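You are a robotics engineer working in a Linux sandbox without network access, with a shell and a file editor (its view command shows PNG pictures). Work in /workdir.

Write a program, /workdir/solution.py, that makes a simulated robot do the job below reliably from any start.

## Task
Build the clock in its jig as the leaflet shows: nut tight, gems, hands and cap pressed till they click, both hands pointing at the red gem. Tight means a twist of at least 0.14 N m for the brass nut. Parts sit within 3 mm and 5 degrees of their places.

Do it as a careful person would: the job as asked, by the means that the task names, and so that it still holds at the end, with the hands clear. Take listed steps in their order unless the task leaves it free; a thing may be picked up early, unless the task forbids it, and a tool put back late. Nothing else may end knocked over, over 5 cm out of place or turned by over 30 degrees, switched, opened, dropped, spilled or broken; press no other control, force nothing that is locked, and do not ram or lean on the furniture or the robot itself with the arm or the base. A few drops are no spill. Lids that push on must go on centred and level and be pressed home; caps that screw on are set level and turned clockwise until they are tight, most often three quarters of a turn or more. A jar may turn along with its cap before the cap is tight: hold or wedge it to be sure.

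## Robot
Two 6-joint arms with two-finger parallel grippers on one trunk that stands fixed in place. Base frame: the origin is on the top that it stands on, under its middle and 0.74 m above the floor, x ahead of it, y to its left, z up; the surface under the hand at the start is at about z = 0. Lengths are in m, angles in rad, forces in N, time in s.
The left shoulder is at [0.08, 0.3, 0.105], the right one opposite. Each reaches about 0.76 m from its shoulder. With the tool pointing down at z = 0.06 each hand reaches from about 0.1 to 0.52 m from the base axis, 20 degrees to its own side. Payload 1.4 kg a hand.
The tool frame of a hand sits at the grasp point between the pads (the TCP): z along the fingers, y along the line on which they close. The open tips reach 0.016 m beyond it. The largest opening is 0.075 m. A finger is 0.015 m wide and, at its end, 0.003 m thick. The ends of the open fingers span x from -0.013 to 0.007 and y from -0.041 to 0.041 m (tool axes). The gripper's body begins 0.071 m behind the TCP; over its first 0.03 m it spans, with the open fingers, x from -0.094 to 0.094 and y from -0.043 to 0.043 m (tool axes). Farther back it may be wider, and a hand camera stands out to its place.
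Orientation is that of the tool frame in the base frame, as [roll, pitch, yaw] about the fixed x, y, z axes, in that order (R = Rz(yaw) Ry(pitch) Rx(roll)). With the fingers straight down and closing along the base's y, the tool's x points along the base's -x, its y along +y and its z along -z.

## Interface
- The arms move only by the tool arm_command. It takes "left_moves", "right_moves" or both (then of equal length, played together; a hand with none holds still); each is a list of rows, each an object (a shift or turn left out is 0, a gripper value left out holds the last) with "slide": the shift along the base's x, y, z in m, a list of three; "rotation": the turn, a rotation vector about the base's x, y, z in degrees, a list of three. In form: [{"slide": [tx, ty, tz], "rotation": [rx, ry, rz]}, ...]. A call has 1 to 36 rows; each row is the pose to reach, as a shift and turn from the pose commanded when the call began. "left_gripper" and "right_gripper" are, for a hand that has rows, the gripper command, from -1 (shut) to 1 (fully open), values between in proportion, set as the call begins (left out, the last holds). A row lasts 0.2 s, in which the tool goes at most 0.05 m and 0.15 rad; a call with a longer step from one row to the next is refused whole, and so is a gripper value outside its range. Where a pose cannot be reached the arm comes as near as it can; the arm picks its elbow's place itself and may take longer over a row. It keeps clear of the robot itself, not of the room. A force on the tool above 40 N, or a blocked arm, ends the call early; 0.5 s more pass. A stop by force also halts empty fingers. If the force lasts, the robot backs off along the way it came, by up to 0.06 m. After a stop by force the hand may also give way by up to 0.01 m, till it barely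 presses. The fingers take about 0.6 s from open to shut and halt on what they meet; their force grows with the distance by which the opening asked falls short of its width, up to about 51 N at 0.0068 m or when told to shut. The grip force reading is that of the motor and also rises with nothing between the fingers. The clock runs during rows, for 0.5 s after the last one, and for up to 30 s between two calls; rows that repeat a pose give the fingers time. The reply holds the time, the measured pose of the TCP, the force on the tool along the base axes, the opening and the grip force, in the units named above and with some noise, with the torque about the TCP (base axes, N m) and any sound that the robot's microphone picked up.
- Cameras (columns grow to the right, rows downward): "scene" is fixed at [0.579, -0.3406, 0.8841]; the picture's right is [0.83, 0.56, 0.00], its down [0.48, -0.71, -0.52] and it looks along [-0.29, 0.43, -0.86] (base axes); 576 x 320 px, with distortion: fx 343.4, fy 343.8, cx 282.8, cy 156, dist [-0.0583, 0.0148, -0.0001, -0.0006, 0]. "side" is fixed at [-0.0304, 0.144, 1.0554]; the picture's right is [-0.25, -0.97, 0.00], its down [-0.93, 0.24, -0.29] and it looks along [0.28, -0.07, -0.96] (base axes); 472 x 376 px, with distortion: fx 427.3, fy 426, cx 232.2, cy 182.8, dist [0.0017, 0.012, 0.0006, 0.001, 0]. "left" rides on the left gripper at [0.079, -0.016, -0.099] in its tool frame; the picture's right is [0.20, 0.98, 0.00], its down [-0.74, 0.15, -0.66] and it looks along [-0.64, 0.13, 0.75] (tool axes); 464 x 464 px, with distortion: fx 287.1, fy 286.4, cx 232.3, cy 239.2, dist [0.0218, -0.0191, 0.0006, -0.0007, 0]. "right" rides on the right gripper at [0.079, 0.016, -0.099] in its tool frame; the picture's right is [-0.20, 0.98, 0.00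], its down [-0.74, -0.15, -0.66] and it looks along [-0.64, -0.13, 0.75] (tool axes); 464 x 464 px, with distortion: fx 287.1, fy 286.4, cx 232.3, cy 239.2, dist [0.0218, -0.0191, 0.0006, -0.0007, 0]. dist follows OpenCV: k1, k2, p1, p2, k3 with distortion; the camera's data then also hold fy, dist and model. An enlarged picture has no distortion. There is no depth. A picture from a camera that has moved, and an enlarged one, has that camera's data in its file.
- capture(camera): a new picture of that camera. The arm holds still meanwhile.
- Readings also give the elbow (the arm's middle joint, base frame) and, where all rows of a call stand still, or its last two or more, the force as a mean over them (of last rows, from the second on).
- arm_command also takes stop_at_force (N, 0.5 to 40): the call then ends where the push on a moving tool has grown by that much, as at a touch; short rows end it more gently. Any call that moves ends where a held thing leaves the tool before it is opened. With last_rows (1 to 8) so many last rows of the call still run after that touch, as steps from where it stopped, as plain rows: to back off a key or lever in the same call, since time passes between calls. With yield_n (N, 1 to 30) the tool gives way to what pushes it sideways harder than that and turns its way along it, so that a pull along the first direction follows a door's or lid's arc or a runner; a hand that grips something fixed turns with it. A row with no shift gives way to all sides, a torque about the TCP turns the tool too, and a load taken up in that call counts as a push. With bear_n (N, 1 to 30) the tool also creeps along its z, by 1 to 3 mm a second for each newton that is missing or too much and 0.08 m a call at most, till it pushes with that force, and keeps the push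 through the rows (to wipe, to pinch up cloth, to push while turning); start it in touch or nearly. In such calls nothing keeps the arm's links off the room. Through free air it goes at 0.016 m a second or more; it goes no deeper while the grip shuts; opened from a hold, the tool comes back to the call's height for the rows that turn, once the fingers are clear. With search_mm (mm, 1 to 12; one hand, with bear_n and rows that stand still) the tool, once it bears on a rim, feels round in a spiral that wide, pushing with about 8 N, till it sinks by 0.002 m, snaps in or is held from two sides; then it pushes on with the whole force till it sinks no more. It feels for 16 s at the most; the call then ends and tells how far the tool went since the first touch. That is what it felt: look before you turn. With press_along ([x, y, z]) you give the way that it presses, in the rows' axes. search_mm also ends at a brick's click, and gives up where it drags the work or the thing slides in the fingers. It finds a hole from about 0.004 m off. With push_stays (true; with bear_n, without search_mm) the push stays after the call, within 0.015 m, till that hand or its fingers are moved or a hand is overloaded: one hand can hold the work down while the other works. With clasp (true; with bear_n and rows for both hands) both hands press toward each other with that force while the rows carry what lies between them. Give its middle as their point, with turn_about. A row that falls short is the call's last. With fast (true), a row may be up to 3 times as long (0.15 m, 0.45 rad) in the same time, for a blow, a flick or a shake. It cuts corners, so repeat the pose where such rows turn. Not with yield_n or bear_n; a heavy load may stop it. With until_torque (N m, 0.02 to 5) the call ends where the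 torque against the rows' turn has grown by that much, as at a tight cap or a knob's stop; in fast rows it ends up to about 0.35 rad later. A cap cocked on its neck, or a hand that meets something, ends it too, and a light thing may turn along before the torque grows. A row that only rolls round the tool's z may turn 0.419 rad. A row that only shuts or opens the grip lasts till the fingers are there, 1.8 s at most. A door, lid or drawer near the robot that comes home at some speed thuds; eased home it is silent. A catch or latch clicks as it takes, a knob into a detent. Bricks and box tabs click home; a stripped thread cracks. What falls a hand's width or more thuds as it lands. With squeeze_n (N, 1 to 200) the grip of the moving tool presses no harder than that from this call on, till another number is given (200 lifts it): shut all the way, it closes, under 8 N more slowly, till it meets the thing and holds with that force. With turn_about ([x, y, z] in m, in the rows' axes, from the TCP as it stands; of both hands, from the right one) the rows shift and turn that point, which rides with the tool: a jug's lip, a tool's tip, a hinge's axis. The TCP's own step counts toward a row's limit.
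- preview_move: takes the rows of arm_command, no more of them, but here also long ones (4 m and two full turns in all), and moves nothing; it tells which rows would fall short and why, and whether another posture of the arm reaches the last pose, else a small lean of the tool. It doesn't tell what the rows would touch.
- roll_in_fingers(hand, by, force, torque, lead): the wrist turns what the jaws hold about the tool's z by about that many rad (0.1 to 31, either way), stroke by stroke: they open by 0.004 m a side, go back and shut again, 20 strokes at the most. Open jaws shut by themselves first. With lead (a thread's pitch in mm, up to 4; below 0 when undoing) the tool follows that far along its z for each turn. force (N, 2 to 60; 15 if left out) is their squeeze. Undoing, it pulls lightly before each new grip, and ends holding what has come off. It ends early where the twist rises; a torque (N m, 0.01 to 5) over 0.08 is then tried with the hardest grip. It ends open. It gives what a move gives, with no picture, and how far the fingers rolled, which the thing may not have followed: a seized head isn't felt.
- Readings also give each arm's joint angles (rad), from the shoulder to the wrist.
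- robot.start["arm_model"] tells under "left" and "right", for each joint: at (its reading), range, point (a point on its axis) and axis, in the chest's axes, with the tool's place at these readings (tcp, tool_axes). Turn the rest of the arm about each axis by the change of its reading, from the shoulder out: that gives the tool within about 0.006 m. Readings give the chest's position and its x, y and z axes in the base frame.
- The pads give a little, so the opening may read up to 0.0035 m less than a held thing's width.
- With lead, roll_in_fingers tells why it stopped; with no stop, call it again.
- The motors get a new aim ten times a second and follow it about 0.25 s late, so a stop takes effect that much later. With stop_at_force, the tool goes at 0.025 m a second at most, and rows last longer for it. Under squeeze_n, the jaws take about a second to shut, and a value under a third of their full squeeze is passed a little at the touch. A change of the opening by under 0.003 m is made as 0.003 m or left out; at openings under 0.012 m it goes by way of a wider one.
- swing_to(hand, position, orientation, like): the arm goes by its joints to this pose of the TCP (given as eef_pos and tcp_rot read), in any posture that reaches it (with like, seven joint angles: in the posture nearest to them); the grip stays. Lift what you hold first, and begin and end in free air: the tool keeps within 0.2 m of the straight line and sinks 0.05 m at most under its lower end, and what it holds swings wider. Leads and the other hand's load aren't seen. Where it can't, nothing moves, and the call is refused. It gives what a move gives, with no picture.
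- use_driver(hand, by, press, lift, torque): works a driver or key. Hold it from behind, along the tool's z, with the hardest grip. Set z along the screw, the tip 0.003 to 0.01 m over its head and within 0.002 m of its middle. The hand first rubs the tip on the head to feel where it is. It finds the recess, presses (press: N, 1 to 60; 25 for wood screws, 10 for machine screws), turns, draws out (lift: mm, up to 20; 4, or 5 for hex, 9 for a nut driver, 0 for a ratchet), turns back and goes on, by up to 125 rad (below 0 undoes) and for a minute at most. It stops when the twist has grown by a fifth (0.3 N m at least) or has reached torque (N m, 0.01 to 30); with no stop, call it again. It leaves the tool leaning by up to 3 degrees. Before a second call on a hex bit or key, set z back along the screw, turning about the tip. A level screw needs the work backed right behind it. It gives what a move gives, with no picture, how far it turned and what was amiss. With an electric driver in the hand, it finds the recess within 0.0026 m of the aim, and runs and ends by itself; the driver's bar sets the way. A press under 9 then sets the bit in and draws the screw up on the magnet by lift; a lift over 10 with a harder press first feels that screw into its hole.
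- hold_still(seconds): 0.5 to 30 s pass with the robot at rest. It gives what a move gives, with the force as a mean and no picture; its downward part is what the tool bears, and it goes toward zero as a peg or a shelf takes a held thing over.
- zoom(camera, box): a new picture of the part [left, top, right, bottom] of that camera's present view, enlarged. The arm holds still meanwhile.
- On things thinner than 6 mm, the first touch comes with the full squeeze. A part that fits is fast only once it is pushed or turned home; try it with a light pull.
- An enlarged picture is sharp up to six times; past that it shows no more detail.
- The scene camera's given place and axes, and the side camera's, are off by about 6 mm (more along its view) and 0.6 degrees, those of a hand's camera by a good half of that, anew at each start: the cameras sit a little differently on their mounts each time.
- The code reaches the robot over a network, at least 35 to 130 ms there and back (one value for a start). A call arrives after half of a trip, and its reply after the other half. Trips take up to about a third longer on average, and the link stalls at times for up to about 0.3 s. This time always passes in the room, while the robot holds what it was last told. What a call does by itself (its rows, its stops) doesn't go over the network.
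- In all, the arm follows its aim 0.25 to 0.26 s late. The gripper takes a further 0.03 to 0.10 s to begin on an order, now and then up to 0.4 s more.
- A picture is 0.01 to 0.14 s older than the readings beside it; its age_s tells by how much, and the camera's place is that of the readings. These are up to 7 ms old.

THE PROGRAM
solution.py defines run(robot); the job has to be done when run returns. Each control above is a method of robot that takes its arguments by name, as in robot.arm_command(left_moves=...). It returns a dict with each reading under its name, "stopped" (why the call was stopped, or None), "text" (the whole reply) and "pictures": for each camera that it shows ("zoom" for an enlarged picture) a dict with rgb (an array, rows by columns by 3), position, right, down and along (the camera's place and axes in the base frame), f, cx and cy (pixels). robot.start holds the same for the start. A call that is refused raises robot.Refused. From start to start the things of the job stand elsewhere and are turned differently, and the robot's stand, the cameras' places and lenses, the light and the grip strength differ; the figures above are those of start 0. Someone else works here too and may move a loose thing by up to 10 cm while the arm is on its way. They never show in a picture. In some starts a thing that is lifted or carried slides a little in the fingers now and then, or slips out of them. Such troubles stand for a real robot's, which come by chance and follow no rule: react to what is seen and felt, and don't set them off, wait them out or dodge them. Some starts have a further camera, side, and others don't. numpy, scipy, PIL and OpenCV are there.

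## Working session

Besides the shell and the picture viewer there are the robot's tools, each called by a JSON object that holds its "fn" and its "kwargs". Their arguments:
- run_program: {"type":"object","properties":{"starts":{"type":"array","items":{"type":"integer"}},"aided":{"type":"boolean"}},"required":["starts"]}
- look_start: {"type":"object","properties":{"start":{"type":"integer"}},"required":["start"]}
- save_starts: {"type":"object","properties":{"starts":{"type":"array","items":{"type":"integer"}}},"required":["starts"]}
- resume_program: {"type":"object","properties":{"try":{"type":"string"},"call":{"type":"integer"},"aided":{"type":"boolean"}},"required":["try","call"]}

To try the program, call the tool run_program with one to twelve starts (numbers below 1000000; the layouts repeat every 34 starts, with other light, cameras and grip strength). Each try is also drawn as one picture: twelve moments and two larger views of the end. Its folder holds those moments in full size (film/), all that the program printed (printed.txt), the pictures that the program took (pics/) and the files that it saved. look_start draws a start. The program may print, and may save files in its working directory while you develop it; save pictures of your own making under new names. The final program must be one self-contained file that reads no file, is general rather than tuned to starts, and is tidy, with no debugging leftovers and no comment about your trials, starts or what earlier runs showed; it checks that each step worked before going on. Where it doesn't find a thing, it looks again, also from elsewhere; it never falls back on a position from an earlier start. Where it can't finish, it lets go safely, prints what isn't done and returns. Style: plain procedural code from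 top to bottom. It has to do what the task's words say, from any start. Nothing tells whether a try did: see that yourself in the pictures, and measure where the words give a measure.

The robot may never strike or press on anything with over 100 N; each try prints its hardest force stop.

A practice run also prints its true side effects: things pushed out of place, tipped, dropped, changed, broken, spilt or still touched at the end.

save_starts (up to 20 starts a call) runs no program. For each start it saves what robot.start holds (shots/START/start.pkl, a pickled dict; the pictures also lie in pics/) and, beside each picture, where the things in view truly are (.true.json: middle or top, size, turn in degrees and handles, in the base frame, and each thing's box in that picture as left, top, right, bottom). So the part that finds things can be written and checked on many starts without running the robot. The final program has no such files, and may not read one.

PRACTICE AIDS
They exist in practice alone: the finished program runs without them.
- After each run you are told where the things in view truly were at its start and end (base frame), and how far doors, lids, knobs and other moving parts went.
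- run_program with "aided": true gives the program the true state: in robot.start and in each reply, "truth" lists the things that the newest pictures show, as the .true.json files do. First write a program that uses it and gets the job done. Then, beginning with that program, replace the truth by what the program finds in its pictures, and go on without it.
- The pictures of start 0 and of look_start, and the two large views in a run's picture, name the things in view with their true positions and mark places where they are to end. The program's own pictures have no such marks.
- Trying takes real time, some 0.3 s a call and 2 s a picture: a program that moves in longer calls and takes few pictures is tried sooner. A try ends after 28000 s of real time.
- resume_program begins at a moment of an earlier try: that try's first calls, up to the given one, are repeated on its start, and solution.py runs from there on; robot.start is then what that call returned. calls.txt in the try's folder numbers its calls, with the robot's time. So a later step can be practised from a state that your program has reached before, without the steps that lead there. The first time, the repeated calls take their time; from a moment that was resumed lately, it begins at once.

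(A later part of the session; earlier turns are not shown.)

```bash
cd /workdir && cat src/35_table.py src/37_moving.py src/40_survey.py
```

```text
# ---------------------------------------------------------------- what lies on the table, as a map of heights

MAP_CORNER, MAP_CELLS = np.array([-0.2, -0.9]), (1100, 1800)
POSTS = [(-32, 81), (-32, 31), (-32, -19), (-32, -69), (28, 86), (28, -14)]
ROBOT_FEET = [lathe(None, (52, 0), (52, 30)), lathe(None, (35, 0), (35, 400)),
              *[piece for y in (300, -300) for piece in (prism(None, oblong(20, 100, y - 102, y + 102), 0, 5), lathe(None, (48, 0), (48, 200), at=(60, y)))]]
# What stands with a thing without being part of its shape. The leaflet leans behind the jig, the lantern kit stands to its right.
AROUND = {
    "base": [prism(None, oblong(-14, 14, -116, 116), 0, 8),
             *[prism(None, oblong(185 + 0.3 * z, 400, -190, 290), 0, z + 20) for z in range(0, 300, 20)],
             prism(None, oblong(-80, 400, -900, -425), 0, 18), prism(None, oblong(-70, 400, -900, -440), 0, 135), prism(None, oblong(110, 400, -900, -440), 0, 175)],
    "board": [lathe(None, (6, 8), (6, 18), at=at) for at in POSTS],
}

things = []


def all_of(kind):
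    return [thing for thing in things if thing.kind == kind]


def the(kind):
    if not all_of(kind):
        raise Trouble(f"the {kind} was not found")
    return all_of(kind)[0]


def note(kind, T):
    things.append(Record(kind=kind, T=T, fixed=False, misses=0))
    return things[-1]


def forget(thing):
    things[:] = [rest for rest in things if rest is not thing]


def cells(points):
    return np.clip(np.round((np.asarray(points)[..., :2] - MAP_CORNER) / MM), 0, np.array(MAP_CELLS) - 1).astype(np.int32)


def height_map(among, widen=0.0):
    """The greatest height over each square mm, with every outline widened."""
    bodies = [piece.points for piece in ROBOT_FEET] + [
        placed(thing.T, piece.points) for thing in among for piece in SHAPES[thing.kind] + AROUND.get(thing.kind, []) if piece.planes is not None]
    heights = np.zeros(MAP_CELLS, np.float32)
    for points in sorted(bodies, key=lambda points: points[:, 2].max()):
        outline = cv2.convexHull(cells(points)[:, ::-1].copy())
        cv2.fillConvexPoly(heights, outline, points[:, 2].max())
        if widen:
            cv2.polylines(heights, [outline], True, points[:, 2].max(), int(2 * widen / MM))
    return heights


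def height_at(heights, points):
    at = cells(points)
    return heights[at[..., 0], at[..., 1]]


# ---------------------------------------------------------------- moving clear of things

SHOULDER = np.eye(6)[1]
LIFTS = (0, 0.06, 0.12, 0.2, 0.3, 0.45)
lenses = {}


def corners_of(kind):
    return np.concatenate([piece.points for piece in SHAPES[kind]])


def gripper_points(gap):
    """Points on the finger ends and on the rest of the gripper, in the tool frame."""
    half = gap / 2 / MM
    ends = [(x, side * (half + y), z) for z, heel, thick in ((16, -6, 3), (9, -11.6, 4.2), (2, -17.3, 5.4), (-11.3, -28, 7.7))
            for x in np.linspace(heel, 6.5, 4) for y in (0, thick) for side in (1, -1)]
    rest = [(x, side * (half + y), z) for x, y, z in ((-53, 13, -35), (7, 17, -35), (7, 27, -58), (-94, 4, -62)) for side in (1, -1)]
    rest += [(x, y, z) for x in (-94, -47, 0, 47, 94) for y in (-43, 0, 43) for z in (-71, -101)]
    rest += [(x, y, z) for x in (78, 112) for y in (-33, 0, 33) for z in (-98, -132)]
    rest += [(x, y, z) for x in (-84, -44, -4) for y in (-40, 0, 40) for z in (-135, -170, -200)]
    return np.array(ends) * MM, np.array(rest) * MM


def clearance(heights, points):
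    return np.min(points[..., 2] - height_at(heights, points))


def room_around(among):
    return Record(fine=height_map(among, 1.5 * MM), wide=height_map(among, 10 * MM))


def fits(room, T, gap):
    ends, rest = gripper_points(gap)
    return clearance(room.fine, placed(T, ends)) > 0.3 * MM and clearance(room.wide, placed(T, rest)) > 4 * MM


def joint_way(hand, corners, step=0.09):
    way = []
    for a, b in zip(corners, corners[1:]):
        count = int(np.ceil(np.abs(b - a).max() / step))
        way += [pose_at(hand, a + (b - a) * (i + 1) / count) for i in range(count)]
        way += way[-1:]
    return way


def travel(hand, T, held=None):
    """Goes to T by the joints, lifted at the shoulder as far as it takes to pass over everything."""
    first, last = joints_for(hand, tool(hand))[0], joints_for(hand, T)[0]
    points = np.concatenate(gripper_points(opening[hand]) + ((placed(held.inside, corners_of(held.thing.kind)),) if held else ()))
    heights = height_map([thing for thing in things if not held or thing is not held.thing], 15 * MM)
    best = (-np.inf, None)
    for up, down in sorted(((a, b) for a in LIFTS for b in LIFTS), key=sum):
        corners = [first, first - up * SHOULDER, last - down * SHOULDER, last]
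        clear = min(clearance(heights, placed(step, points)) for step in [pose_at(hand, corners[1])] + joint_way(hand, corners[1:3], 0.04))
        best = max(best, (clear, corners), key=lambda entry: entry[0])
        if clear > 15 * MM:
            break
    way = joint_way(hand, best[1])
    reply = follow(hand, way or [T])
    if reply["stopped"]:
        raise Trouble(f"the {hand} arm was stopped: {reply['stopped']}")


def settle(hand, T, tolerance=0.6 * MM, tries=4):
    """Takes up what the soft joints leave undone."""
    for _ in range(tries):
        miss = difference(T, tool(hand))
        if np.linalg.norm(miss[3:]) < tolerance and np.linalg.norm(miss[:3]) < 0.6 * DEG:
            break
        follow(hand, [T], 0.01)


def park(hand):
    q = np.array([90 * DEG if hand == "left" else -90 * DEG, -0.45, 2.0, 1.35, 0, 0])
    if np.abs(joints_for(hand, tool(hand))[0] - q).max() > 0.2:
        travel(hand, pose_at(hand, q))


def partner(hand):
    return HANDS[1 - HANDS.index(hand)]


def bearing_of(hand, point):
    return np.arctan2(*(point - ARM_BASE[hand])[1::-1])


def viewpoint(hand, point, room, distance=0.22, aside=0.0):
    """A tool pose from which the hand's camera sees the point clear of the fingers, or None."""
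    poses = []
    for lean in np.arange(-10, 41, 10) * DEG:
        for heading in np.arange(-100, 101, 20) * DEG:
            for away in (distance, 0.85 * distance, 1.2 * distance):
                R = hand_turn(bearing_of(hand, point) + heading, lean)
                T = pose(R, point - R @ placed(mount(hand), away * unit(np.array([0, -0.4, 1]))))
                poses.append((abs(heading - aside) + 1.5 * abs(lean) + 2 * abs(away / distance - 1), T))
    for _, T in sorted(poses, key=lambda entry: entry[0]):
        if joints_for(hand, T)[1] > 0.06 and fits(room, shifted(T, -0.02 * UP), FULL_GAP):
            return T
    return None


def take(camera, box=None):
    if box is None:
        return view_of(camera, call("capture", camera=camera)["pictures"][camera])
    return view_of(camera, call("zoom", camera=camera, box=box)["pictures"]["zoom"])


def close_up(hand, point, radius):
    """An enlarged picture of what lies within radius of the point."""
    lens = Record(**{**vars(lenses[hand]), "T": tool(hand) @ mount(hand)})
    lens.eye = lens.T[:3, 3]
    size = np.array(lens.rgb.shape[1::-1])
    half = int(np.clip(radius / pixel_size(lens, point), size.min() / 12, size.min() / 2))
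    middle = np.clip(project(lens, point), half, size - half).astype(int)
    return take(hand, [int(edge) for edge in (*(middle - half), *(middle + half))])


# ---------------------------------------------------------------- finding the large things

# Colour by which it is first spotted, height of that colour, height of its foot, turns to try in degrees.
LARGE = {
    "dial": ("yellow", 0.034, PEDESTAL_TOP, range(0, 30, 6)),
    "base": ("oak", BASE_TOP, 0.0, range(-18, 19, 6)),
    "tray": ("pine", TRAY_TOP, 0.0, range(-90, 90, 9)),
    "board": ("pine", BOARD_TOP, 0.0, range(-45, 46, 6)),
}
ROUGH, LEVEL = [6 * DEG] * 3 + [0.03] * 3, [1 * DEG, 1 * DEG, 6 * DEG, 0.01, 0.01, 4 * MM]


def learn_colour_cast(views):
    """Takes the grey of the table as white."""
    pixels = np.concatenate([view.raw[:len(view.raw) // (3 if view.gripper else 1):3, ::3].reshape(-1, 3) for view in views])
    pixels = pixels[pixels.max(1) > np.percentile(pixels.max(1), 30)] + 1
    grey = np.median(pixels[np.ptp(pixels, axis=1) < 0.25 * pixels.max(1)], axis=0)
    for _ in range(2):
        grey = np.median(pixels[np.ptp(np.log(pixels / grey), axis=1) < 0.1], axis=0)
    table_colour[views[0].camera] = grey.astype(np.float32)


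def patches(view, colour, z, least, most, sureness=0.6):
    """The middles of the patches of this colour that show between least and most square mm if they lie at height z."""
    mask = (likeness(view.rgb, colour) > sureness) * open_pixels(view)
    _, _, stats, middles = cv2.connectedComponentsWithStats(mask)
    keep = np.nonzero(stats[1:, 4] > 3)[0] + 1
    points = on_plane(view, middles[keep], z) if len(keep) else []
    return [p for p, count in zip(points, stats[keep, 4]) if least < count * (pixel_size(view, p) / MM) ** 2 < most
            and -0.03 < p[0] < 0.6 and np.linalg.norm(p - view.eye) < (0.65 if view.gripper else 1.5)]


def share_in_sight(view, shape, T):
    return np.mean(in_sight(view, outline_of(view, shape, T, 100)[0]))


def twelve_o_clock(view, T):
    """The dial's pose with x toward its white triangle, or None where that doesn't show."""
    turns = [T @ level((0, 0, 0), hour * np.pi / 6) for hour in range(12)]
    spots = np.array([placed(t, [[56 * MM, 0, 4 * MM]])[0] for t in turns])
    white = sample(view, project(view, spots)[None])[0].min(1) * in_sight(view, spots)
    best, second = np.argsort(-white)[:2]
    return turns[best] if white[best] > max(0.7, 1.7 * white[second]) else None


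def fit_large(view, kind, starts, slack, reach):
    found = max((fit([view], SHAPES[kind], T, slack, reach) for T in starts), key=lambda f: f.quality)
    return found if found.quality > (0.4 if kind == "dial" else 0.5) and share_in_sight(view, SHAPES[kind], found.T) > 0.55 else None


def refind(view, kind, T, slack, reach):
    """Looks for the thing within reach of T."""
    if (T[:3, 3] - view.eye) @ view.T[:3, 2] < 0.05 or share_in_sight(view, SHAPES[kind], T) < 0.45:
        return None
    if reach < 10 * MM:
        return fit_large(view, kind, [T], slack, reach)
    starts = [T @ level([0, 0, z * slack[5]], a * DEG) for z in (-0.7, 0, 0.7) for a in (-7, 0, 7)]
    ranked = match(view, SHAPES[kind], starts, grid([reach, reach, 0], reach / 6), reach / 6)
    return fit_large(view, kind, [T for _, T in ranked[:3]], slack, reach / 2.5)


def spot_large(view, kind, slack, taken):
    """Looks for the thing anywhere in the view where the map of heights is not taken."""
    colour, top, foot, turns = LARGE[kind]
    results = []
    for seed in patches(view, colour, top, 900, 50000):
        if height_at(taken, seed) == 0:
            starts = [level([*seed[:2], foot], a * DEG) for a in turns]
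            score, best = match(view, SHAPES[kind], starts, grid([0.07, 0.07, 0], 0.01), 0.01, 80)[0]
            results.append(score > 0.15 and height_at(taken, best[:3, 3]) == 0 and refind(view, kind, best, slack, 0.03))
    found = max(filter(None, results), key=lambda f: f.quality, default=None)
    if found and kind == "dial":
        T = twelve_o_clock(view, found.T)
        found = None if T is None else fit_large(view, kind, [T], slack, 2 * MM)
    return found


def flat_at(T, z):
    return level([*T[:2, 3], z], yaw_of(T))


def find_large(views, kind, slack):
    """Notes the thing where most of the views show it."""
    taken = height_map(things)
    sightings = [(view, found) for view in views if (found := spot_large(view, kind, slack, taken))]
    groups = [[(view, other) for view, other in sightings if np.linalg.norm((found.T - other.T)[:2, 3]) < 2 * slack[3]
               and abs(wrap(yaw_of(found.T) - yaw_of(other.T))) < 15 * DEG] for _, found in sightings]
    if groups:
        group = max(groups, key=lambda group: sum(found.quality ** 3 for _, found in group))
        thing = note(kind, flat_at(max(group, key=lambda entry: entry[1].quality)[1].T, LARGE[kind][2]))
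        for view, found in group:
            add_fix(view, thing, found)
        calibrate()


def take_bearings(views, reaches):
    """Calibrates the arms on the large things in these views."""
    for reach in reaches:
        fixes.clear()
        for view in map(refreshed, views):
            for thing in things:
                slack = [2 * DEG] * 3 + [0.01] * 3 if reach < 10 * MM else [4 * DEG] * 3 + [0.02] * 3
                found = thing.kind in LARGE and refind(view, thing.kind, thing.T, slack, reach)
                if found:
                    add_fix(view, thing, found)
        calibrate()
    for view in views:
        refreshed(view)
```

```bash
cd /workdir && cat src/45_small.py src/50_search.py src/60_plan.py
```

```text
# ---------------------------------------------------------------- finding the small parts

GEMS = ("red gem", "blue gem", "green gem", "pink gem", "gem")  # the last is one whose colour does not show
POINTED = ("movement", "hour hand", "minute hand")
# Colour by which a part is first spotted, least and most square mm of it, tilts in degrees at which the part may rest.
SMALL = {
    "movement": ("label", 150, 1000, [0]),
    "rubber washer": ("rubber", 200, 700, [0]),
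    "steel washer": ("steel", 100, 500, [0]),
    "hour hand": ("black", 150, 900, [0]),
    "minute hand": ("white", 150, 900, [0]),
    "cap": ("purple", 12, 200, [0, 90, 125, 180]),
    **{kind: (kind.split()[0], 12, 300, [0, 31, 90, 118, 134, 180]) for kind in GEMS[:4]},
    "nut": ("brass", 130, 700, [0]),
    "gem": ("brass", 60, 400, [90, 118, 134, 180]),
}


def waist(kind):
    """The middle of the band by which the part is gripped, in its own frame."""
    return UP * {"movement": 25, "rubber washer": 2, "steel washer": 1}.get(kind, 4) * MM


def centre(thing):
    return placed(thing.T, waist(thing.kind))


def floor_map():
    return height_map([thing for thing in things if thing.kind not in SMALL])


def waist_height(kind, rotation, floor):
    """How high the waist of the part is when it rests on the floor."""
    in_hole = kind in GEMS and rotation[2, 2] > 0.97 and floor > BOARD_TOP + MM
    return floor + rotation[2] @ waist(kind) - (0 if in_hole else np.min(corners_of(kind) @ rotation[2]))


def by_waist(kind, rotation, point):
    return pose(rotation, point - rotation @ waist(kind))


def ways_to_rest(view, kind, point, floors):
    """The poses in which the part may lie on the line of sight to the point."""
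    floor = float(np.median(height_at(floors, point + grid([5 * MM, 5 * MM, 0], 5 * MM))))
    turns = [turn(UP * yaw * DEG) @ turn([0, tilt * DEG, 0]) for tilt in SMALL[kind][3]
             for yaw in range(0, 360, 8 if kind in POINTED else 20 if tilt % 180 else 360)]
    return [by_waist(kind, R, on_plane(view, project(view, point), waist_height(kind, R, floor))[0]) for R in turns]


def overlay(view, kind, starts, reach):
    """Slides a drawing of each start over the picture. For each: the share of it that its colours fill, and the pose there."""
    middle, span = placed(starts[0], waist(kind)), np.linalg.norm(corners_of(kind) - waist(kind), axis=1).max()
    size = pixel_size(view, middle)
    zoom = size / max(span / 26, reach / 60)
    half, slide = int(1.3 * span / size * zoom) + 4, int(reach / size * zoom) + 1
    offsets = np.arange(-half - slide, half + slide + 1) / zoom
    pixels = (project(view, middle) + np.stack(np.meshgrid(offsets, offsets), -1)).astype(np.float32)
    rgb = cv2.remap(cv2.GaussianBlur(view.rgb, (0, 0), 0.4 / min(zoom, 1)), pixels, None, cv2.INTER_LINEAR)
    counts = cv2.remap(open_pixels(view), pixels, None, cv2.INTER_NEAREST)
    colours = sorted({piece.colour for piece in SHAPES[kind]} - {None})
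    likes = [likeness(rgb, colour) for colour in colours]
    glare = np.clip(rgb.min(-1) - 2, -1, 0)
    votes = [np.clip(4 * (like - min(np.median(like), 0.5)) - 1, glare, 1) * counts for like in likes]
    results = []
    for T in starts:
        drawing, anchor = np.zeros((2 * half + 1, 2 * half + 1), np.uint8), placed(T, waist(kind))
        from_above = (view.eye - anchor) @ T[:3, 2] > 0
        for piece in SHAPES[kind] if from_above else [piece for piece in SHAPES[kind][::-1] if piece.planes is not None]:
            corners = ((project(view, placed(T, piece.points)) - project(view, anchor)) * zoom * 0.97 + half) * 16
            cv2.fillConvexPoly(drawing, cv2.convexHull(corners.astype(np.int32)), (colours + [None]).index(piece.colour) + 1, cv2.LINE_8, 4)
        total = 0
        for i, vote in enumerate(votes):
            region = (drawing == i + 1).astype(np.float32)
            ring = cv2.dilate(region, np.ones((5, 5), np.uint8)) - region
            total = total + cv2.matchTemplate(vote, region, cv2.TM_CCORR) - cv2.matchTemplate(np.maximum(vote, 0), ring, cv2.TM_CCORR)
        best = np.array(np.unravel_index(total.argmax(), total.shape)[::-1])
        results.append((total.max(), np.count_nonzero(drawing), shifted(T, view.T[:3, :2] @ (best - slide) * size / zoom)))
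    area = np.mean([area for _, area, _ in results])
    return sorted(((total / area, T) for total, _, T in results), key=lambda entry: -entry[0])


def grounded(view, found, floors):
    """The found pose, slid along the line of sight onto the likeliest floor."""
    point, R = centre(found), found.T[:3, :3]
    doubt = 2 * MM + 10 * pixel_size(view, point)
    options = []
    for floor in np.unique(height_at(floors, point + grid([0.024, 0.024, 0], 3 * MM))):
        moved = on_plane(view, project(view, point), waist_height(found.kind, R, floor))[0]
        over = np.any(height_at(floors, moved + grid([3 * MM, 3 * MM, 0], 3 * MM)) == floor)
        options.append((((moved[2] - point[2]) / doubt) ** 2 + 12 * (not over) - min(floor, 0.05) / (6 * MM), moved))
    return by_waist(found.kind, R, min(options, key=lambda option: option[0])[1])


def fit_small(view, kind, T, slack, reach, axes=np.eye(3), expected=None):
    """Fits the part about its waist. The score tells how well its colours fill its outline."""
    offset = pose(None, waist(kind))
    shape = [Record(colour=piece.colour, points=piece.points - waist(kind),
                    planes=None if piece.planes is None else piece.planes @ offset) for piece in SHAPES[kind]]
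    found = fit([view], shape, T @ offset, slack, reach, axes, 200, None if expected is None else expected @ offset)
    found.T, found.kind = found.T @ inverse(offset), kind
    found.score = overlay(view, kind, [found.T], 0)[0][0]
    return found


def gem_colour(view, T):
    """The kind of the gem at T by the colour of as much of its dome as shows."""
    dome = np.concatenate([circle(r * MM, z * MM) for r, z in ((7.1, 9.6), (6.2, 11.4), (4.6, 13), (2, 13.4))])
    points = placed(T, dome[~blocked(placed(inverse(T), view.eye), dome, SHAPES["gem"], -0.05 * MM)])
    points = points[in_sight(view, points)]
    if len(points) < 4:
        return "gem"
    rgb = sample(view, project(view, points)[None])
    shares = [likeness(rgb, colour).mean() for colour in ("red", "blue", "green", "pink")]
    return GEMS[int(np.argmax(shares + [0.25]))]


def locate(view, kind, starts, reach, floors):
    """The best fit of a resting part that lies within reach of one of these poses, or None."""
    ranked = overlay(view, kind, starts, reach)
    if ranked[0][0] < 0.12:
        return None
    sharp = pixel_size(view, starts[0][:3, 3]) < 0.35 * MM
    tilt = 4 * DEG if sharp and kind not in POINTED else 0.5 * DEG
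    found = max((fit_small(view, kind, T, [tilt, tilt, 10 * DEG] + [4 * MM if sharp else 1 * MM] * 3, 1.5 * MM) for _, T in ranked[:3 if sharp else 1]),
                key=lambda found: found.quality + found.score)
    found = fit_small(view, kind, grounded(view, found, floors), [0.3 * tilt, 0.3 * tilt, 10 * DEG, 8 * MM, 8 * MM, 1 * MM], 1.2 * MM)
    if kind in GEMS:
        found.kind = gem_colour(view, found.T)
    least = 0.25 if kind in GEMS[:4] + ("cap",) else 0.45
    return found if found.quality > least and found.score > 0.15 and share_in_sight(view, SHAPES[kind], found.T) > 0.7 else None


def noted_near(view, point, radius):
    """Whether a part is already noted close to the line of sight to the point."""
    ray = unit(point - view.eye)
    return any(np.linalg.norm(np.cross(placed(thing.T, piece.points.mean(0)) - view.eye, ray)) < radius
               for thing in things if thing.kind in SMALL for piece in SHAPES[thing.kind])


def find_small(views, highest=0.02):
    """Notes the parts that the views show on floors up to this height, going by the clearest sightings first."""
    floors = floor_map()
    seeds = [(kind == "gem", pixel_size(view, seed) / unit(view.eye - seed)[2], view, kind, seed) for view in views
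             for kind, (colour, least, most, _) in SMALL.items() if kind in GEMS or not all_of(kind)
             for seed in patches(view, colour, 0.016, least, most) if pixel_size(view, seed) < 1.15 * MM]
    for _, _, view, kind, seed in sorted(seeds, key=lambda entry: entry[:2]):
        if kind not in GEMS and all_of(kind) or height_at(floors, seed) > highest or noted_near(view, seed, 11 * MM):
            continue
        found = locate(view, kind, ways_to_rest(view, kind, seed, floors), 0.036 if kind in POINTED else 0.007, floors)
        if found and found.T[2, 3] < highest + 0.015 and not noted_near(view, centre(found), 9 * MM):
            note(found.kind, found.T)


# ---------------------------------------------------------------- looking round

def look_from_above(hand, point, aside=0.0):
    T = viewpoint(hand, point, room_around(things), aside=aside)
    if T is None:
        return None
    park(partner(hand))
    travel(hand, T)
    return take(hand)


def search(kinds, near, seen=()):
    """Looks over the table, nearest to a point first, till a thing of one of these kinds is noted."""
    spots = [0.28, the("base").T[1, 3], 0] + grid([0.24, 0.44, 0], 0.04)
    spots[:, 2] = height_at(floor_map(), spots)
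    spots = spots[spots[:, 2] < 0.05]
    views = list(seen)
    while not any(all_of(kind) for kind in kinds):
        for view in views:
            sight = spots - view.eye
            spots = spots[~(in_sight(view, spots, 8 * MM) & (np.linalg.norm(sight, axis=1) < 0.31) & (unit(sight) @ view.T[:3, 2] > 0.8))]
        if not len(spots):
            return False
        spots = spots[np.argsort(np.linalg.norm((spots - near)[:, :2], axis=1))]
        spot, spots = spots[0], spots[1:]
        hand = min(HANDS, key=lambda hand: abs(np.linalg.norm(spot - ARM_BASE[hand]) - 0.25))
        views = list(filter(None, [look_from_above(hand, spot)]))
        for kind in set(kinds) & set(LARGE):
            find_large(views, kind, LEVEL)
        find_small(views)
    return True


def survey():
    """Calibrates both arms and their cameras, and notes where everything lies."""
    for hand in HANDS:
        mount_given[hand] = inverse(read_pose(hand)) @ camera_pose(robot.start["pictures"][hand])
        lenses[hand] = view_of(hand, robot.start["pictures"][hand])
        follow(hand, [shifted(tool(hand), [-0.03, 0, 0.15 - tool(hand)[2, 3]])], gap=FULL_GAP)
    views = []
    for hand, bearings in (("right", (-10, 30, 70)), ("left", (-70, -30, 10, 50))):
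        for bearing in np.array(bearings) * DEG:
            travel(hand, pose(hand_turn(bearing, 3 * DEG), placed(level(ARM_BASE[hand], bearing), [0.21, 0, 0.175])))
            views.append(take(hand))
        own = views[-len(bearings):]
        learn_colour_cast(own)
        find_fingers([refreshed(view) for view in own])
        if hand == "right":
            park(hand)
    for kind in ("base", "tray", "dial"):
        find_large([refreshed(view) for view in views], kind, ROUGH)
    base = the("base").T[:3, 3]
    dial = the("dial").T[:3, 3] if all_of("dial") else base + [0.04, 0.27, 0.03]
    tray = the("tray").T[:3, 3] + TRAY_TOP * UP if all_of("tray") else base + [-0.04, -0.23, 0]
    board = base + [0.12, -0.24, BOARD_TOP]
    for hand, point, aside in (("left", dial, 50), ("left", dial, -40), ("left", base + BASE_TOP * UP, 50), ("left", base + BASE_TOP * UP, -50),
                               ("left", tray, 0), ("left", board, 0), ("right", base + BASE_TOP * UP, 0), ("right", tray, -50),
                               ("right", tray, 50), ("right", board, 0), ("right", board + [-0.09, -0.13, 0], 0)):
        views += filter(None, [look_from_above(hand, point, aside * DEG)])
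    take_bearings(views, (0.03, 6 * MM))
    for kind, near in (("dial", dial), ("tray", tray), ("board", board)):
        if not all_of(kind):
            find_large(views[7:], kind, LEVEL)
    take_bearings(views, (3 * MM,))
    for kind, near in (("dial", dial), ("tray", tray), ("board", board)):
        search([kind], near)
    find_small(views)
    return views


# ---------------------------------------------------------------- choosing grasps

# Width between the pads, and how high over the part's underside the finger tips end, in mm; the squeeze in N.
GRIPS = {"movement": (8, 19, 200), "rubber washer": (24, -2.5, 7), "steel washer": (22, -2.5, 20), "nut": (22, 1, 200),
         "hour hand": (14, 1.2, 200), "minute hand": (14, 1.2, 200), "cap": (13, 1.2, 200), **dict.fromkeys(GEMS, (16, 1.2, 200))}
HOVER = 0.022


def width_of(kind):
    return GRIPS[kind][0] * MM


def open_gap(kind):
    return width_of(kind) + (14 if kind == "movement" else 9) * MM


def grasp(kind, azimuth, lean, higher):
    """A pose of the tool in the part's frame."""
    R = hand_turn(azimuth, lean)
    across, depth = 0.0, 3.5 * MM
    if abs(lean) < 38 * DEG:
        across = np.clip(8 * np.sin(lean), -3, 3) * MM
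        depth = (waist(kind)[2] - GRIPS[kind][1] * MM - (6.25 * MM - abs(across)) * abs(np.sin(lean))) / np.cos(lean)
    return pose(R, waist(kind) - R @ [0.25 * MM + across, 0, 0.016 - depth + higher])


def strain(hand, T, rise, margin):
    """How awkward it is to hold T and to rise from it; infinite where the joints have less than margin left."""
    (q, low), (_, high) = joints_for(hand, T), joints_for(hand, shifted(T, rise * UP))
    room = min(low, high)
    return np.inf if room < margin else 2 * max(0.3 - room, 0) + 0.06 * abs(q[5]) + 0.15 * abs(q[4])


def ways_to_pick(thing, room):
    """Yields the grasps that can be reached, the easiest first."""
    kind, T = thing.kind, thing.T
    if kind not in POINTED:
        T = pose(turn(UP * np.arctan2(T[1, 2], T[0, 2])) @ turn([0, tilt_of(T), 0]), T[:3, 3])
    ways = []
    for azimuth in (-15, 0, 15, 165, 180, 195) if "hand" in kind else range(0, 360, 15):
        for lean in range(-180, 180, 5):
            R = T[:3, :3] @ hand_turn(azimuth * DEG, lean * DEG)
            if R[2, 2] < -np.cos(41 * DEG) and abs(R[2, 1]) < 0.2:
                G = T @ grasp(kind, azimuth * DEG, lean * DEG, 0)
                for hand in HANDS:
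                    cost = strain(hand, G, HOVER, 0.06) + abs(lean) * DEG + 0.3 * np.arccos(-R[2, 2]) + 3 * abs(R[2, 1])
                    if np.linalg.norm((tool(hand) - G)[:3, 3]) < 0.05:
                        cost += 0.4 * np.linalg.norm(difference(tool(hand), G)[:3]) - 0.4
                    ways += [(cost + 0.4 * higher, hand, azimuth, lean, higher) for higher in (0, 1, 2, 3) if cost < np.inf]
    for cost, hand, azimuth, lean, higher in sorted(ways):
        G = T @ grasp(kind, azimuth * DEG, lean * DEG, higher * MM)
        if fits(room, G, open_gap(kind)):
            yield Record(cost=cost, hand=hand, T=G, inside=inverse(G) @ T, lean=lean * DEG, key=(hand, lean, azimuth * (kind in POINTED)))


def way_to_set(hand, kind, inside, step, room, margin):
    """The easiest pose of the tool that puts the held part in one of the step's free seats, or None."""
    ways = []
    for seat in step.seats:
        for spin in [0] if kind in POINTED else range(0, 360, 10):
            spun = seat @ level((0, 0, 0), spin * DEG)
            T = step.host.T @ spun @ inverse(inside)
            ways.append(Record(cost=strain(hand, T, step.entry + 0.012, margin), seat=seat, spun=spun, T=T))
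    for way in sorted(ways, key=lambda way: way.cost):
        if way.cost < np.inf and fits(room, shifted(way.T, 5 * MM * UP), open_gap(kind)):
            return way
    return None


def free_spots(thing):
    """Free places on the table that both arms reach, the best first."""
    spots = [0.27, 0.0, 0] + grid([0.17, 0.3, 0], 0.01)
    taken = height_map([rest for rest in things if rest is not thing], 0.07 if thing.kind in POINTED else 0.04)
    spots = spots[height_at(taken, spots) == 0]
    left, right = (np.linalg.norm(spots - ARM_BASE[hand], axis=1) for hand in HANDS)
    spots, chosen = spots[np.argsort(np.maximum(left, right - 0.04))], []
    for spot in spots:
        if len(chosen) < 6 and all(np.linalg.norm(spot - rest) > 0.04 for rest in chosen):
            chosen.append(spot)
    return chosen


def way_to_lay(hand, kind, inside, spots, room, margin):
    """A pose of the tool that lays the held part on the table, as upright as can be and handy for the left arm."""
    ways = []
    for rank, spot in enumerate(spots):
        for heading in bearing_of(hand, spot) + np.arange(-105, 106, 15) * DEG:
            for lean in np.arange(-35, 41, 5) * DEG:
                R = hand_turn(heading, lean) @ inside[:3, :3]
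                cost = 2 * tilt_of(R) + 0.3 * abs(lean) + 0.04 * rank
                if kind in POINTED:
                    cost += 8 * tilt_of(R) + 0.6 * abs(wrap(yaw_of(R) - bearing_of("left", spot)))
                ways.append((cost, spot, R))
    best = None
    for cost, spot, R in sorted(ways, key=lambda way: way[0]):
        if best and cost > best.cost:
            break
        T = by_waist(kind, R, spot + UP * waist_height(kind, R, 0.0)) @ inverse(inside)
        cost += strain(hand, T, HOVER, margin)
        if cost < (best.cost if best else np.inf) and fits(room, shifted(T, (3 if "washer" in kind else 1) * MM * UP), open_gap(kind)):
            best = Record(cost=cost, T=T)
    return best


def plan(thing, step):
    """A grasp that takes the part straight to a seat, else one that lays it handier on the table, else None."""
    room = room_around([rest for rest in things if rest is not thing])
    picks, best, endings = [], None, {}
    for pick in ways_to_pick(thing, room):
        if best and pick.cost > best.total:
            break
        picks.append(pick)
        if abs(pick.lean) < 33 * DEG and thing.kind != "gem":
            if pick.key not in endings:
                endings[pick.key] = way_to_set(pick.hand, thing.kind, pick.inside, step, room, 0.08)
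            pick.total, pick.direct = pick.cost + (endings[pick.key].cost if endings[pick.key] else np.inf), True
            if pick.total < (best.total if best else np.inf):
                best = pick
    if best and best.total < 1.6:
        return best
    spots, tried = free_spots(thing), set()
    for pick in picks:
        if pick.key not in tried and len(tried) < 6:
            tried.add(pick.key)
            laying = way_to_lay(pick.hand, thing.kind, pick.inside, spots, room, 0.06)
            if laying and 1.0 + 0.5 * (pick.cost + laying.cost) < (best.total if best else np.inf):
                best = Record(**{**vars(pick), "total": 1.0 + 0.5 * (pick.cost + laying.cost), "direct": False})
    return best
```

```bash
cd /workdir && cat src/70_handle.py dev.py exp.py mk.sh vis.py replay.py a1.py
```

```text
# ---------------------------------------------------------------- picking up and setting in

STILL = [np.zeros(6)]


def gap_of(hand):
    return reading[hand + "_finger_gap"]


def set_gap(hand, gap, squeeze=200):
    return command(hand, STILL * 3, gap=gap, squeeze_n=squeeze)


def rise(hand, height):
    """Goes straight up, as far as the arm can."""
    while height > 0 and joints_for(hand, shifted(tool(hand), height * UP))[1] < -0.1:
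        height -= 5 * MM
    follow(hand, [shifted(tool(hand), height * UP)], 0.012)


def span_of(kind):
    """The middle of the part in its own frame, and how far it reaches from there."""
    corners = corners_of(kind)
    middle = (corners.min(0) + corners.max(0)) / 2
    return middle, np.linalg.norm(corners - middle, axis=1).max()


def inspect(hand, thing):
    """Takes a close look at a resting part. Returns whether it is there."""
    middle, span = span_of(thing.kind)
    view, floors = close_up(hand, placed(thing.T, middle), span + 0.016), floor_map()
    for kind in dict.fromkeys([thing.kind, *GEMS] if thing.kind in GEMS else [thing.kind]):
        found = locate(view, kind, ways_to_rest(view, kind, centre(thing), floors), 0.013, floors)
        if found and found.kind != kind:
            found = locate(view, found.kind, ways_to_rest(view, found.kind, centre(found), floors), 0.004, floors)
        if found and found.quality > 0.4:
            log("inspect", found.kind, found.T, "q", found.quality, "s", found.score, "moved", (centre(found) - centre(thing)) / MM)
            thing.T, thing.kind = found.T, found.kind
            for twin in things[:]:
                if twin is not thing and twin.kind in GEMS and not twin.fixed and np.linalg.norm(centre(twin) - centre(thing)) < 0.011:
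                    forget(twin)
            return True
    log("inspect failed", thing.kind, found and (found.quality, found.score))
    return False


def reach_for(hand, T, held=None):
    miss = difference(T, tool(hand))
    if np.linalg.norm(miss[3:]) > 0.015 or np.linalg.norm(miss[:3]) > 12 * DEG:
        park(partner(hand))
        travel(hand, T, held)
    settle(hand, T, 1.5 * MM, 2)


def pick_up(thing, step):
    """Grips and lifts the part. Returns how it is held, or None where it isn't as it was thought to be."""
    kind, pick = thing.kind, plan(thing, step)
    for _ in range(4):
        if pick is None:
            raise Trouble(f"the {kind} lies where it cannot be gripped")
        hand = pick.hand
        log("plan", kind, thing.T, hand, pick.T, "lean", pick.lean / DEG, "direct", pick.direct, pick.total)
        if opening[hand] != open_gap(kind):
            set_gap(hand, open_gap(kind))
        reach_for(hand, shifted(pick.T, HOVER * UP))
        if not inspect(hand, thing):
            forget(thing)
            return None
        if thing.kind != kind:
            return None
        pick = plan(thing, step)
        miss = pick and difference(shifted(pick.T, HOVER * UP), tool(pick.hand))
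        if pick and pick.hand == hand and np.linalg.norm(miss[3:]) < 7 * MM and np.linalg.norm(miss[:3]) < 12 * DEG:
            break
    else:
        return None
    settle(hand, shifted(pick.T, 0.012 * UP), 1 * MM, 2)
    settle(hand, pick.T)
    inside = inverse(tool(hand)) @ thing.T
    log("at grasp", dm(difference(pick.T, tool(hand))))
    set_gap(hand, 0.0, GRIPS[kind][2])
    log("gap", gap_of(hand) / MM, reading[hand + "_grasp_force"], dm(difference(pick.T, tool(hand))))
    if not -3.8 * MM < gap_of(hand) - width_of(kind) < 1.5 * MM:
        set_gap(hand, open_gap(kind))
        rise(hand, HOVER)
        return None
    squared = turn_onto(inside[:3, 2], inside[:3, 2] * [1, 0, 1]) @ inside[:3, :3]
    held = Record(hand=hand, thing=thing, direct=pick.direct, inside=by_waist(kind, squared, placed(inside, waist(kind)) * [1, 0, 1]))
    rise(hand, HOVER)
    return held


def check_grip(held):
    """Looks how the part sits in the fingers now. Raises Trouble where it has gone."""
    hand, kind = held.hand, held.thing.kind
    if gap_of(hand) < width_of(kind) - 4.5 * MM:
        raise Trouble(f"the {kind} slipped out of the fingers")
    middle, span = span_of(kind)
    view = close_up(hand, placed(tool(hand) @ held.inside, middle), span + 0.008)
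    expected = view.tool @ held.inside
    starts = [by_waist(kind, turn(view.tool[:3, 1] * tip * DEG) @ expected[:3, :3] @ turn(UP * spin * DEG), placed(expected, waist(kind)))
              for tip in (0, -8, 8, -18, 18, -30, 30) for spin in ((0, -7, 7) if kind in POINTED else (0,))]
    slack = [1.5 * DEG, 5 * DEG, 5 * DEG if kind in POINTED else 1.5 * DEG, 1.5 * MM, 1 * MM, 2 * MM]
    ranked = overlay(view, kind, starts, 6 * MM)
    found = max((fit_small(view, kind, T, slack, 1.5 * MM, view.tool[:3, :3], expected) for T in [expected] + [T for _, T in ranked[:2]]),
                key=lambda found: found.quality + found.score)
    log("in hand", kind, "q", found.quality, "s", found.score, dm(difference(inverse(view.tool) @ found.T, held.inside)), placed(inverse(view.tool) @ found.T, waist(kind)) / MM)
    if found.quality > 0.3:
        held.inside = inverse(view.tool) @ found.T
    held.thing.T = view.tool @ held.inside
    return view


def check_host(hand, host, reach):
    """Takes the place of the base or the dial anew, as this hand's camera sees it from where it is."""
    view = take(hand)
    found = fit([view], SHAPES[host.kind], host.T, [0.7 * DEG, 0.7 * DEG, 2 * DEG, 4 * MM, 4 * MM, 2 * MM], reach)
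    log("host", host.kind, "q", found.quality, dm(difference(found.T, host.T)))
    if found.quality > 0.35:
        host.T = found.T
    return view


def let_go(held, height=HOVER):
    held.thing.T = tool(held.hand) @ held.inside
    set_gap(held.hand, open_gap(held.thing.kind))
    rise(held.hand, height)


def lay_down(held):
    """Lays the part on the table."""
    hand, thing = held.hand, held.thing
    room = room_around([rest for rest in things if rest is not thing])
    way = way_to_lay(hand, thing.kind, held.inside, free_spots(thing), room, 0.02)
    if way is None:
        raise Trouble(f"there is no room to lay the {thing.kind} down")
    log("lay", way.T, way.T @ held.inside)
    reach_for(hand, shifted(way.T, HOVER * UP), held)
    check_grip(held)
    lowest = min(clearance(room.fine, placed(way.T, points)) for points in (placed(held.inside, corners_of(thing.kind)), gripper_points(width_of(thing.kind))[0]))
    settle(hand, shifted(way.T, -lowest * UP), 1 * MM, 2)
    let_go(held)
    if not inspect(hand, thing):
        forget(thing)


def line_up(held, step, way, heights):
    """Brings the part over its seat and down through these heights, looking at both before each move."""
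    for i, height in enumerate(heights):
        for _ in range(3):
            check_host(held.hand, step.host, 3 * MM if i else 5 * MM)
            check_grip(held)
            seat = step.host.T @ way.spun
            if held.thing.kind not in POINTED:
                seat = seat @ level((0, 0, 0), yaw_of(inverse(seat) @ held.thing.T))
            off = placed(inverse(seat), held.thing.T[:3, 3])
            log("off", off / MM, dm(difference(held.thing.T, seat))[:24])
            lined_up = np.hypot(*off[:2]) < 2.5 * MM
            settle(held.hand, seat @ pose(None, UP * (height if lined_up else max(height, off[2]))) @ inverse(held.inside), 0.4 * MM)
            log("settled", placed(inverse(seat), (tool(held.hand) @ held.inside)[:3, 3]) / MM)
            if lined_up:
                break
    return seat


def height_over(seat, held):
    return placed(inverse(seat), (tool(held.hand) @ held.inside)[:3, 3])[2]


def press(hand, force, search=None):
    options = {"search_mm": search} if search else {}
    return command(hand, STILL * (4 if search else 15), bear_n=force, press_along=[0, 0, -1], **options)
import pickle, time, base64, zlib, traceback
LOG=open('log.txt','w'); REC=open('rec.pkl','wb'); CALLS=[0]; T0=time.time()
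def fmt(x):
    if isinstance(x,np.ndarray): return np.round(x,1).tolist() if x.ndim==1 else where(x)
    return round(float(x),2) if isinstance(x,(float,np.floating)) else x
def where(T): return '(%.1f %.1f %.1f y%.1f t%.1f)'%(*T[:3,3]/MM,yaw_of(T)/DEG,tilt_of(T)/DEG)
def log(*a): print('[%d %ds]'%(CALLS[0],time.time()-T0),*[fmt(x) for x in a],file=LOG,flush=True)
def dm(d): return 'r%s s%s'%(np.round(d[:3]/DEG,1).tolist(),np.round(d[3:]/MM,1).tolist())
def slim(r): return {**r,'pictures':{k:{**p,'rgb':None} for k,p in r.get('pictures',{}).items()}}
plain_call=call
def call(control,**a):
    if CALLS[0]==0 and REC.tell()==0: pickle.dump(robot.start,REC)
    CALLS[0]+=1
    try: r=plain_call(control,**a)
    except Trouble as e:
        pickle.dump((control,a,str(e)),REC); REC.flush(); log('REFUSED',e); raise
    pickle.dump((control,a,slim(r)),REC); REC.flush()
    extra={k:v for k,v in r.items() if not k.startswith(HANDS+('chest',)) and k not in('text','clock','pictures','truth','arm_model','taken') and v is not None}
    if extra: log('  >',control,{k:v for k,v in a.items() if 'moves' not in k},extra)
    return r
STATE=('things','fixes','arm_error','mount_error','mount_given','table_colour','opening')
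def checkpoint(name):
    log('CHECKPOINT',name); pickle.dump({k:globals()[k] for k in STATE},open('state_%d.pkl'%CALLS[0],'wb'))
def restore(blob):
    for k,v in pickle.loads(zlib.decompress(base64.b64decode(blob))).items(): globals()[k]=v
def run(r):
    global robot
    robot=r; reading.update({k:v for k,v in r.start.items() if k.startswith(HANDS)})
    views=survey(); log([(t.kind,where(t.T)) for t in things]); 
    search(['movement'],the('base').T[:3,3]+[-.17,.1,0],views); checkpoint('survey')
    step=Record(host=the('base'),seats=[level(POCKET_FLOOR*UP)],entry=0.02)
    held=pick_up(the('movement'),step); check_grip(held)
    room=room_around([t for t in things if t is not held.thing])
    way=way_to_set(held.hand,'movement',held.inside,step,room,0.01)
    reach_for(held.hand,shifted(way.T,0.03*UP),held)
    seat=line_up(held,step,way,[0.023,0.0215])
    r=press(held.hand,6,2); log(r['text'][:1500]); log(height_over(seat,held)/MM); check_grip(held); check_host(held.hand,step.host,3*MM)
    let_go(held,0.045); held.thing.fixed=True; take(held.hand); checkpoint('movement')
    step=Record(host=the('base'),seats=[level((POCKET_FLOOR+.016)*UP)],entry=0.039)
    held=pick_up(the('rubber washer'),step); check_grip(held)
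    room=room_around([t for t in things if t is not held.thing and not t.fixed])
    way=way_to_set(held.hand,'rubber washer',held.inside,step,room,0.01)
    reach_for(held.hand,shifted(way.T,0.048*UP),held)
    seat=line_up(held,step,way,[0.022,0.020])
    settle(held.hand,seat@pose(None,UP*5*MM)@inverse(held.inside),1*MM,2); log(height_over(seat,held)/MM); check_grip(held)
    let_go(held,0.045); held.thing.fixed=True; take(held.hand); checkpoint('rubber')
#!/bin/bash
# mk.sh [experiment]: concatenates the sources into solution.py
cd /workdir
if [ -n "$1" ]; then cat src/*.py dev.py "$@" > solution.py; else cat src/*.py > solution.py; fi
python3 -m py_compile solution.py
# offline helpers: from vis import *
import glob,pickle,sys,time
exec(''.join(open(f).read() for f in sorted(glob.glob('/workdir/src/*.py'))))
from mont import mont
np.set_printoptions(precision=2,suppress=True,linewidth=170)
def begin(start):
    reading.update({k:v for k,v in start.items() if k.startswith(HANDS)})
    for h in HANDS: mount_given[h]=inverse(read_pose(h))@camera_pose(start['pictures'][h])
def draw(view,items,scale=1,crop=None,flip=True):
    im=cv2.resize(view.raw[:,:,::-1].astype(np.uint8),None,fx=scale,fy=scale,interpolation=cv2.INTER_CUBIC); allp=[]
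    for shape,T in items:
        P,N,C=outline_of(view,shape,T,600); P=P[in_sight(view,P)]
        uv=(project(view,P)+.5)*scale-.5; allp.append(uv)
        for u in uv: cv2.circle(im,tuple(np.round(u*16).astype(int)),8,(0,255,0),-1,cv2.LINE_AA,4)
    if crop and allp and len(np.concatenate(allp)):
        a=np.concatenate(allp); c=(a.min(0)+a.max(0))/2; r=int(np.ptp(a,axis=0).max()/2*1.25+8)
        im=cv2.resize(cv2.getRectSubPix(im,(2*r,2*r),tuple(map(float,c))),(crop,crop),interpolation=cv2.INTER_AREA)
    return im[::-1,::-1].copy() if flip else im
def text(im,s):
    cv2.putText(im,str(s),(3,13),0,.45,(0,0,0),3); cv2.putText(im,str(s),(3,13),0,.45,(0,255,255),1); return im
from replay import Replay
def state(run,n=None):
    """loads the last checkpoint at or before call n; returns the Replay"""
    R=Replay(run); begin(R.start); fs=sorted((int(f.split('_')[-1][:-4]),f) for f in glob.glob(R.dir+'/state_*.pkl'))
    fs=[f for k,f in fs if n is None or k<=n]
    if fs:
        for k,v in pickle.load(open(fs[-1],'rb')).items():
            g=globals().get(k,{})
            if isinstance(g,list): g[:]=v
            else: g.update(v)
    return R
def view_at(R,n):
    r=R.reply(n); reading.update({k:v for k,v in r.items() if k.startswith(HANDS)})
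    return view_of(R.calls[n-1][1]['camera'],list(r['pictures'].values())[0])
def pictures_of(R): return [i+1 for i in sorted(R.pic)]
import json
def truth_list(s): return list({(t['name'],tuple(t['centre'])):t for f in glob.glob(f'/workdir/shots/{int(s)%34}/pics/*.true.json') for t in json.load(open(f))['things']}.values())
def truth(s): return {t['name']:t for t in truth_list(s)}
# offline replay of a recorded try: from replay import *; R=Replay('009_start0'); G=R.load(); G['run'](R)
import pickle,glob,os,sys,cv2,numpy as np,re
np.set_printoptions(precision=2,suppress=True,linewidth=170)
class Ended(BaseException): pass
class Replay:
    class Refused(Exception): pass
    def __init__(s,run,stop=None):
        s.dir='/workdir/runs/'+run; f=open(s.dir+'/rec.pkl','rb'); s.start=pickle.load(f); s.calls=[]; s.stop=stop
        try:
            while 1: s.calls.append(pickle.load(f))
        except EOFError: pass
        pics=sorted((p for p in glob.glob(s.dir+'/pics/*.png') if not os.path.basename(p).startswith('000')),key=lambda p:int(os.path.basename(p).split('_')[0]))
        idx=[i for i,c in enumerate(s.calls) if isinstance(c[2],dict) and c[2]['pictures']]
        s.pic=dict(zip(idx[::-1],pics[::-1])); s.i=0
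    def reply(s,n):
        r=s.calls[n-1][2]
        if isinstance(r,str): raise s.Refused(r)
        return {**r,'pictures':{k:{**p,'rgb':cv2.imread(s.pic[n-1])[:,:,::-1].copy()} for k,p in r['pictures'].items()}}
    def __getattr__(s,name):
        def f(**a):
            if s.i>=len(s.calls) or s.i==s.stop: raise Ended('end')
            if s.calls[s.i][0]!=name: raise Ended(f'call {s.i+1}: {name} for {s.calls[s.i][0]}')
            s.i+=1; return s.reply(s.i)
        return f
def play(run,stop=None,source=None):
    """runs the recorded program (or source) up to call stop; returns its globals and the locals of the frames"""
    R=Replay(run,stop); os.makedirs('/tmp/rp',exist_ok=True); os.chdir('/tmp/rp'); G={'__name__':'sol'}
    src=source or R.dir+'/solution.py'; exec(compile(open(src).read(),src,'exec'),G); L={}
    try: G['run'](R)
    except Ended as e:
        print('ended:',e); tb=e.__traceback__
        while tb: L[tb.tb_frame.f_code.co_name]=dict(tb.tb_frame.f_locals); tb=tb.tb_next
    os.chdir('/workdir'); return R,G,L
from vis import *
R=state(sys.argv[1]); ims=[]
for n in eval(sys.argv[2]):
    v=view_at(R,n); ims.append(text(draw(v,[(SHAPES[t.kind],t.T) for t in things if (t.T[:3,3]-v.eye)@v.T[:3,2]>.1]),n))
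mont(ims,'v/a.png',4)
```

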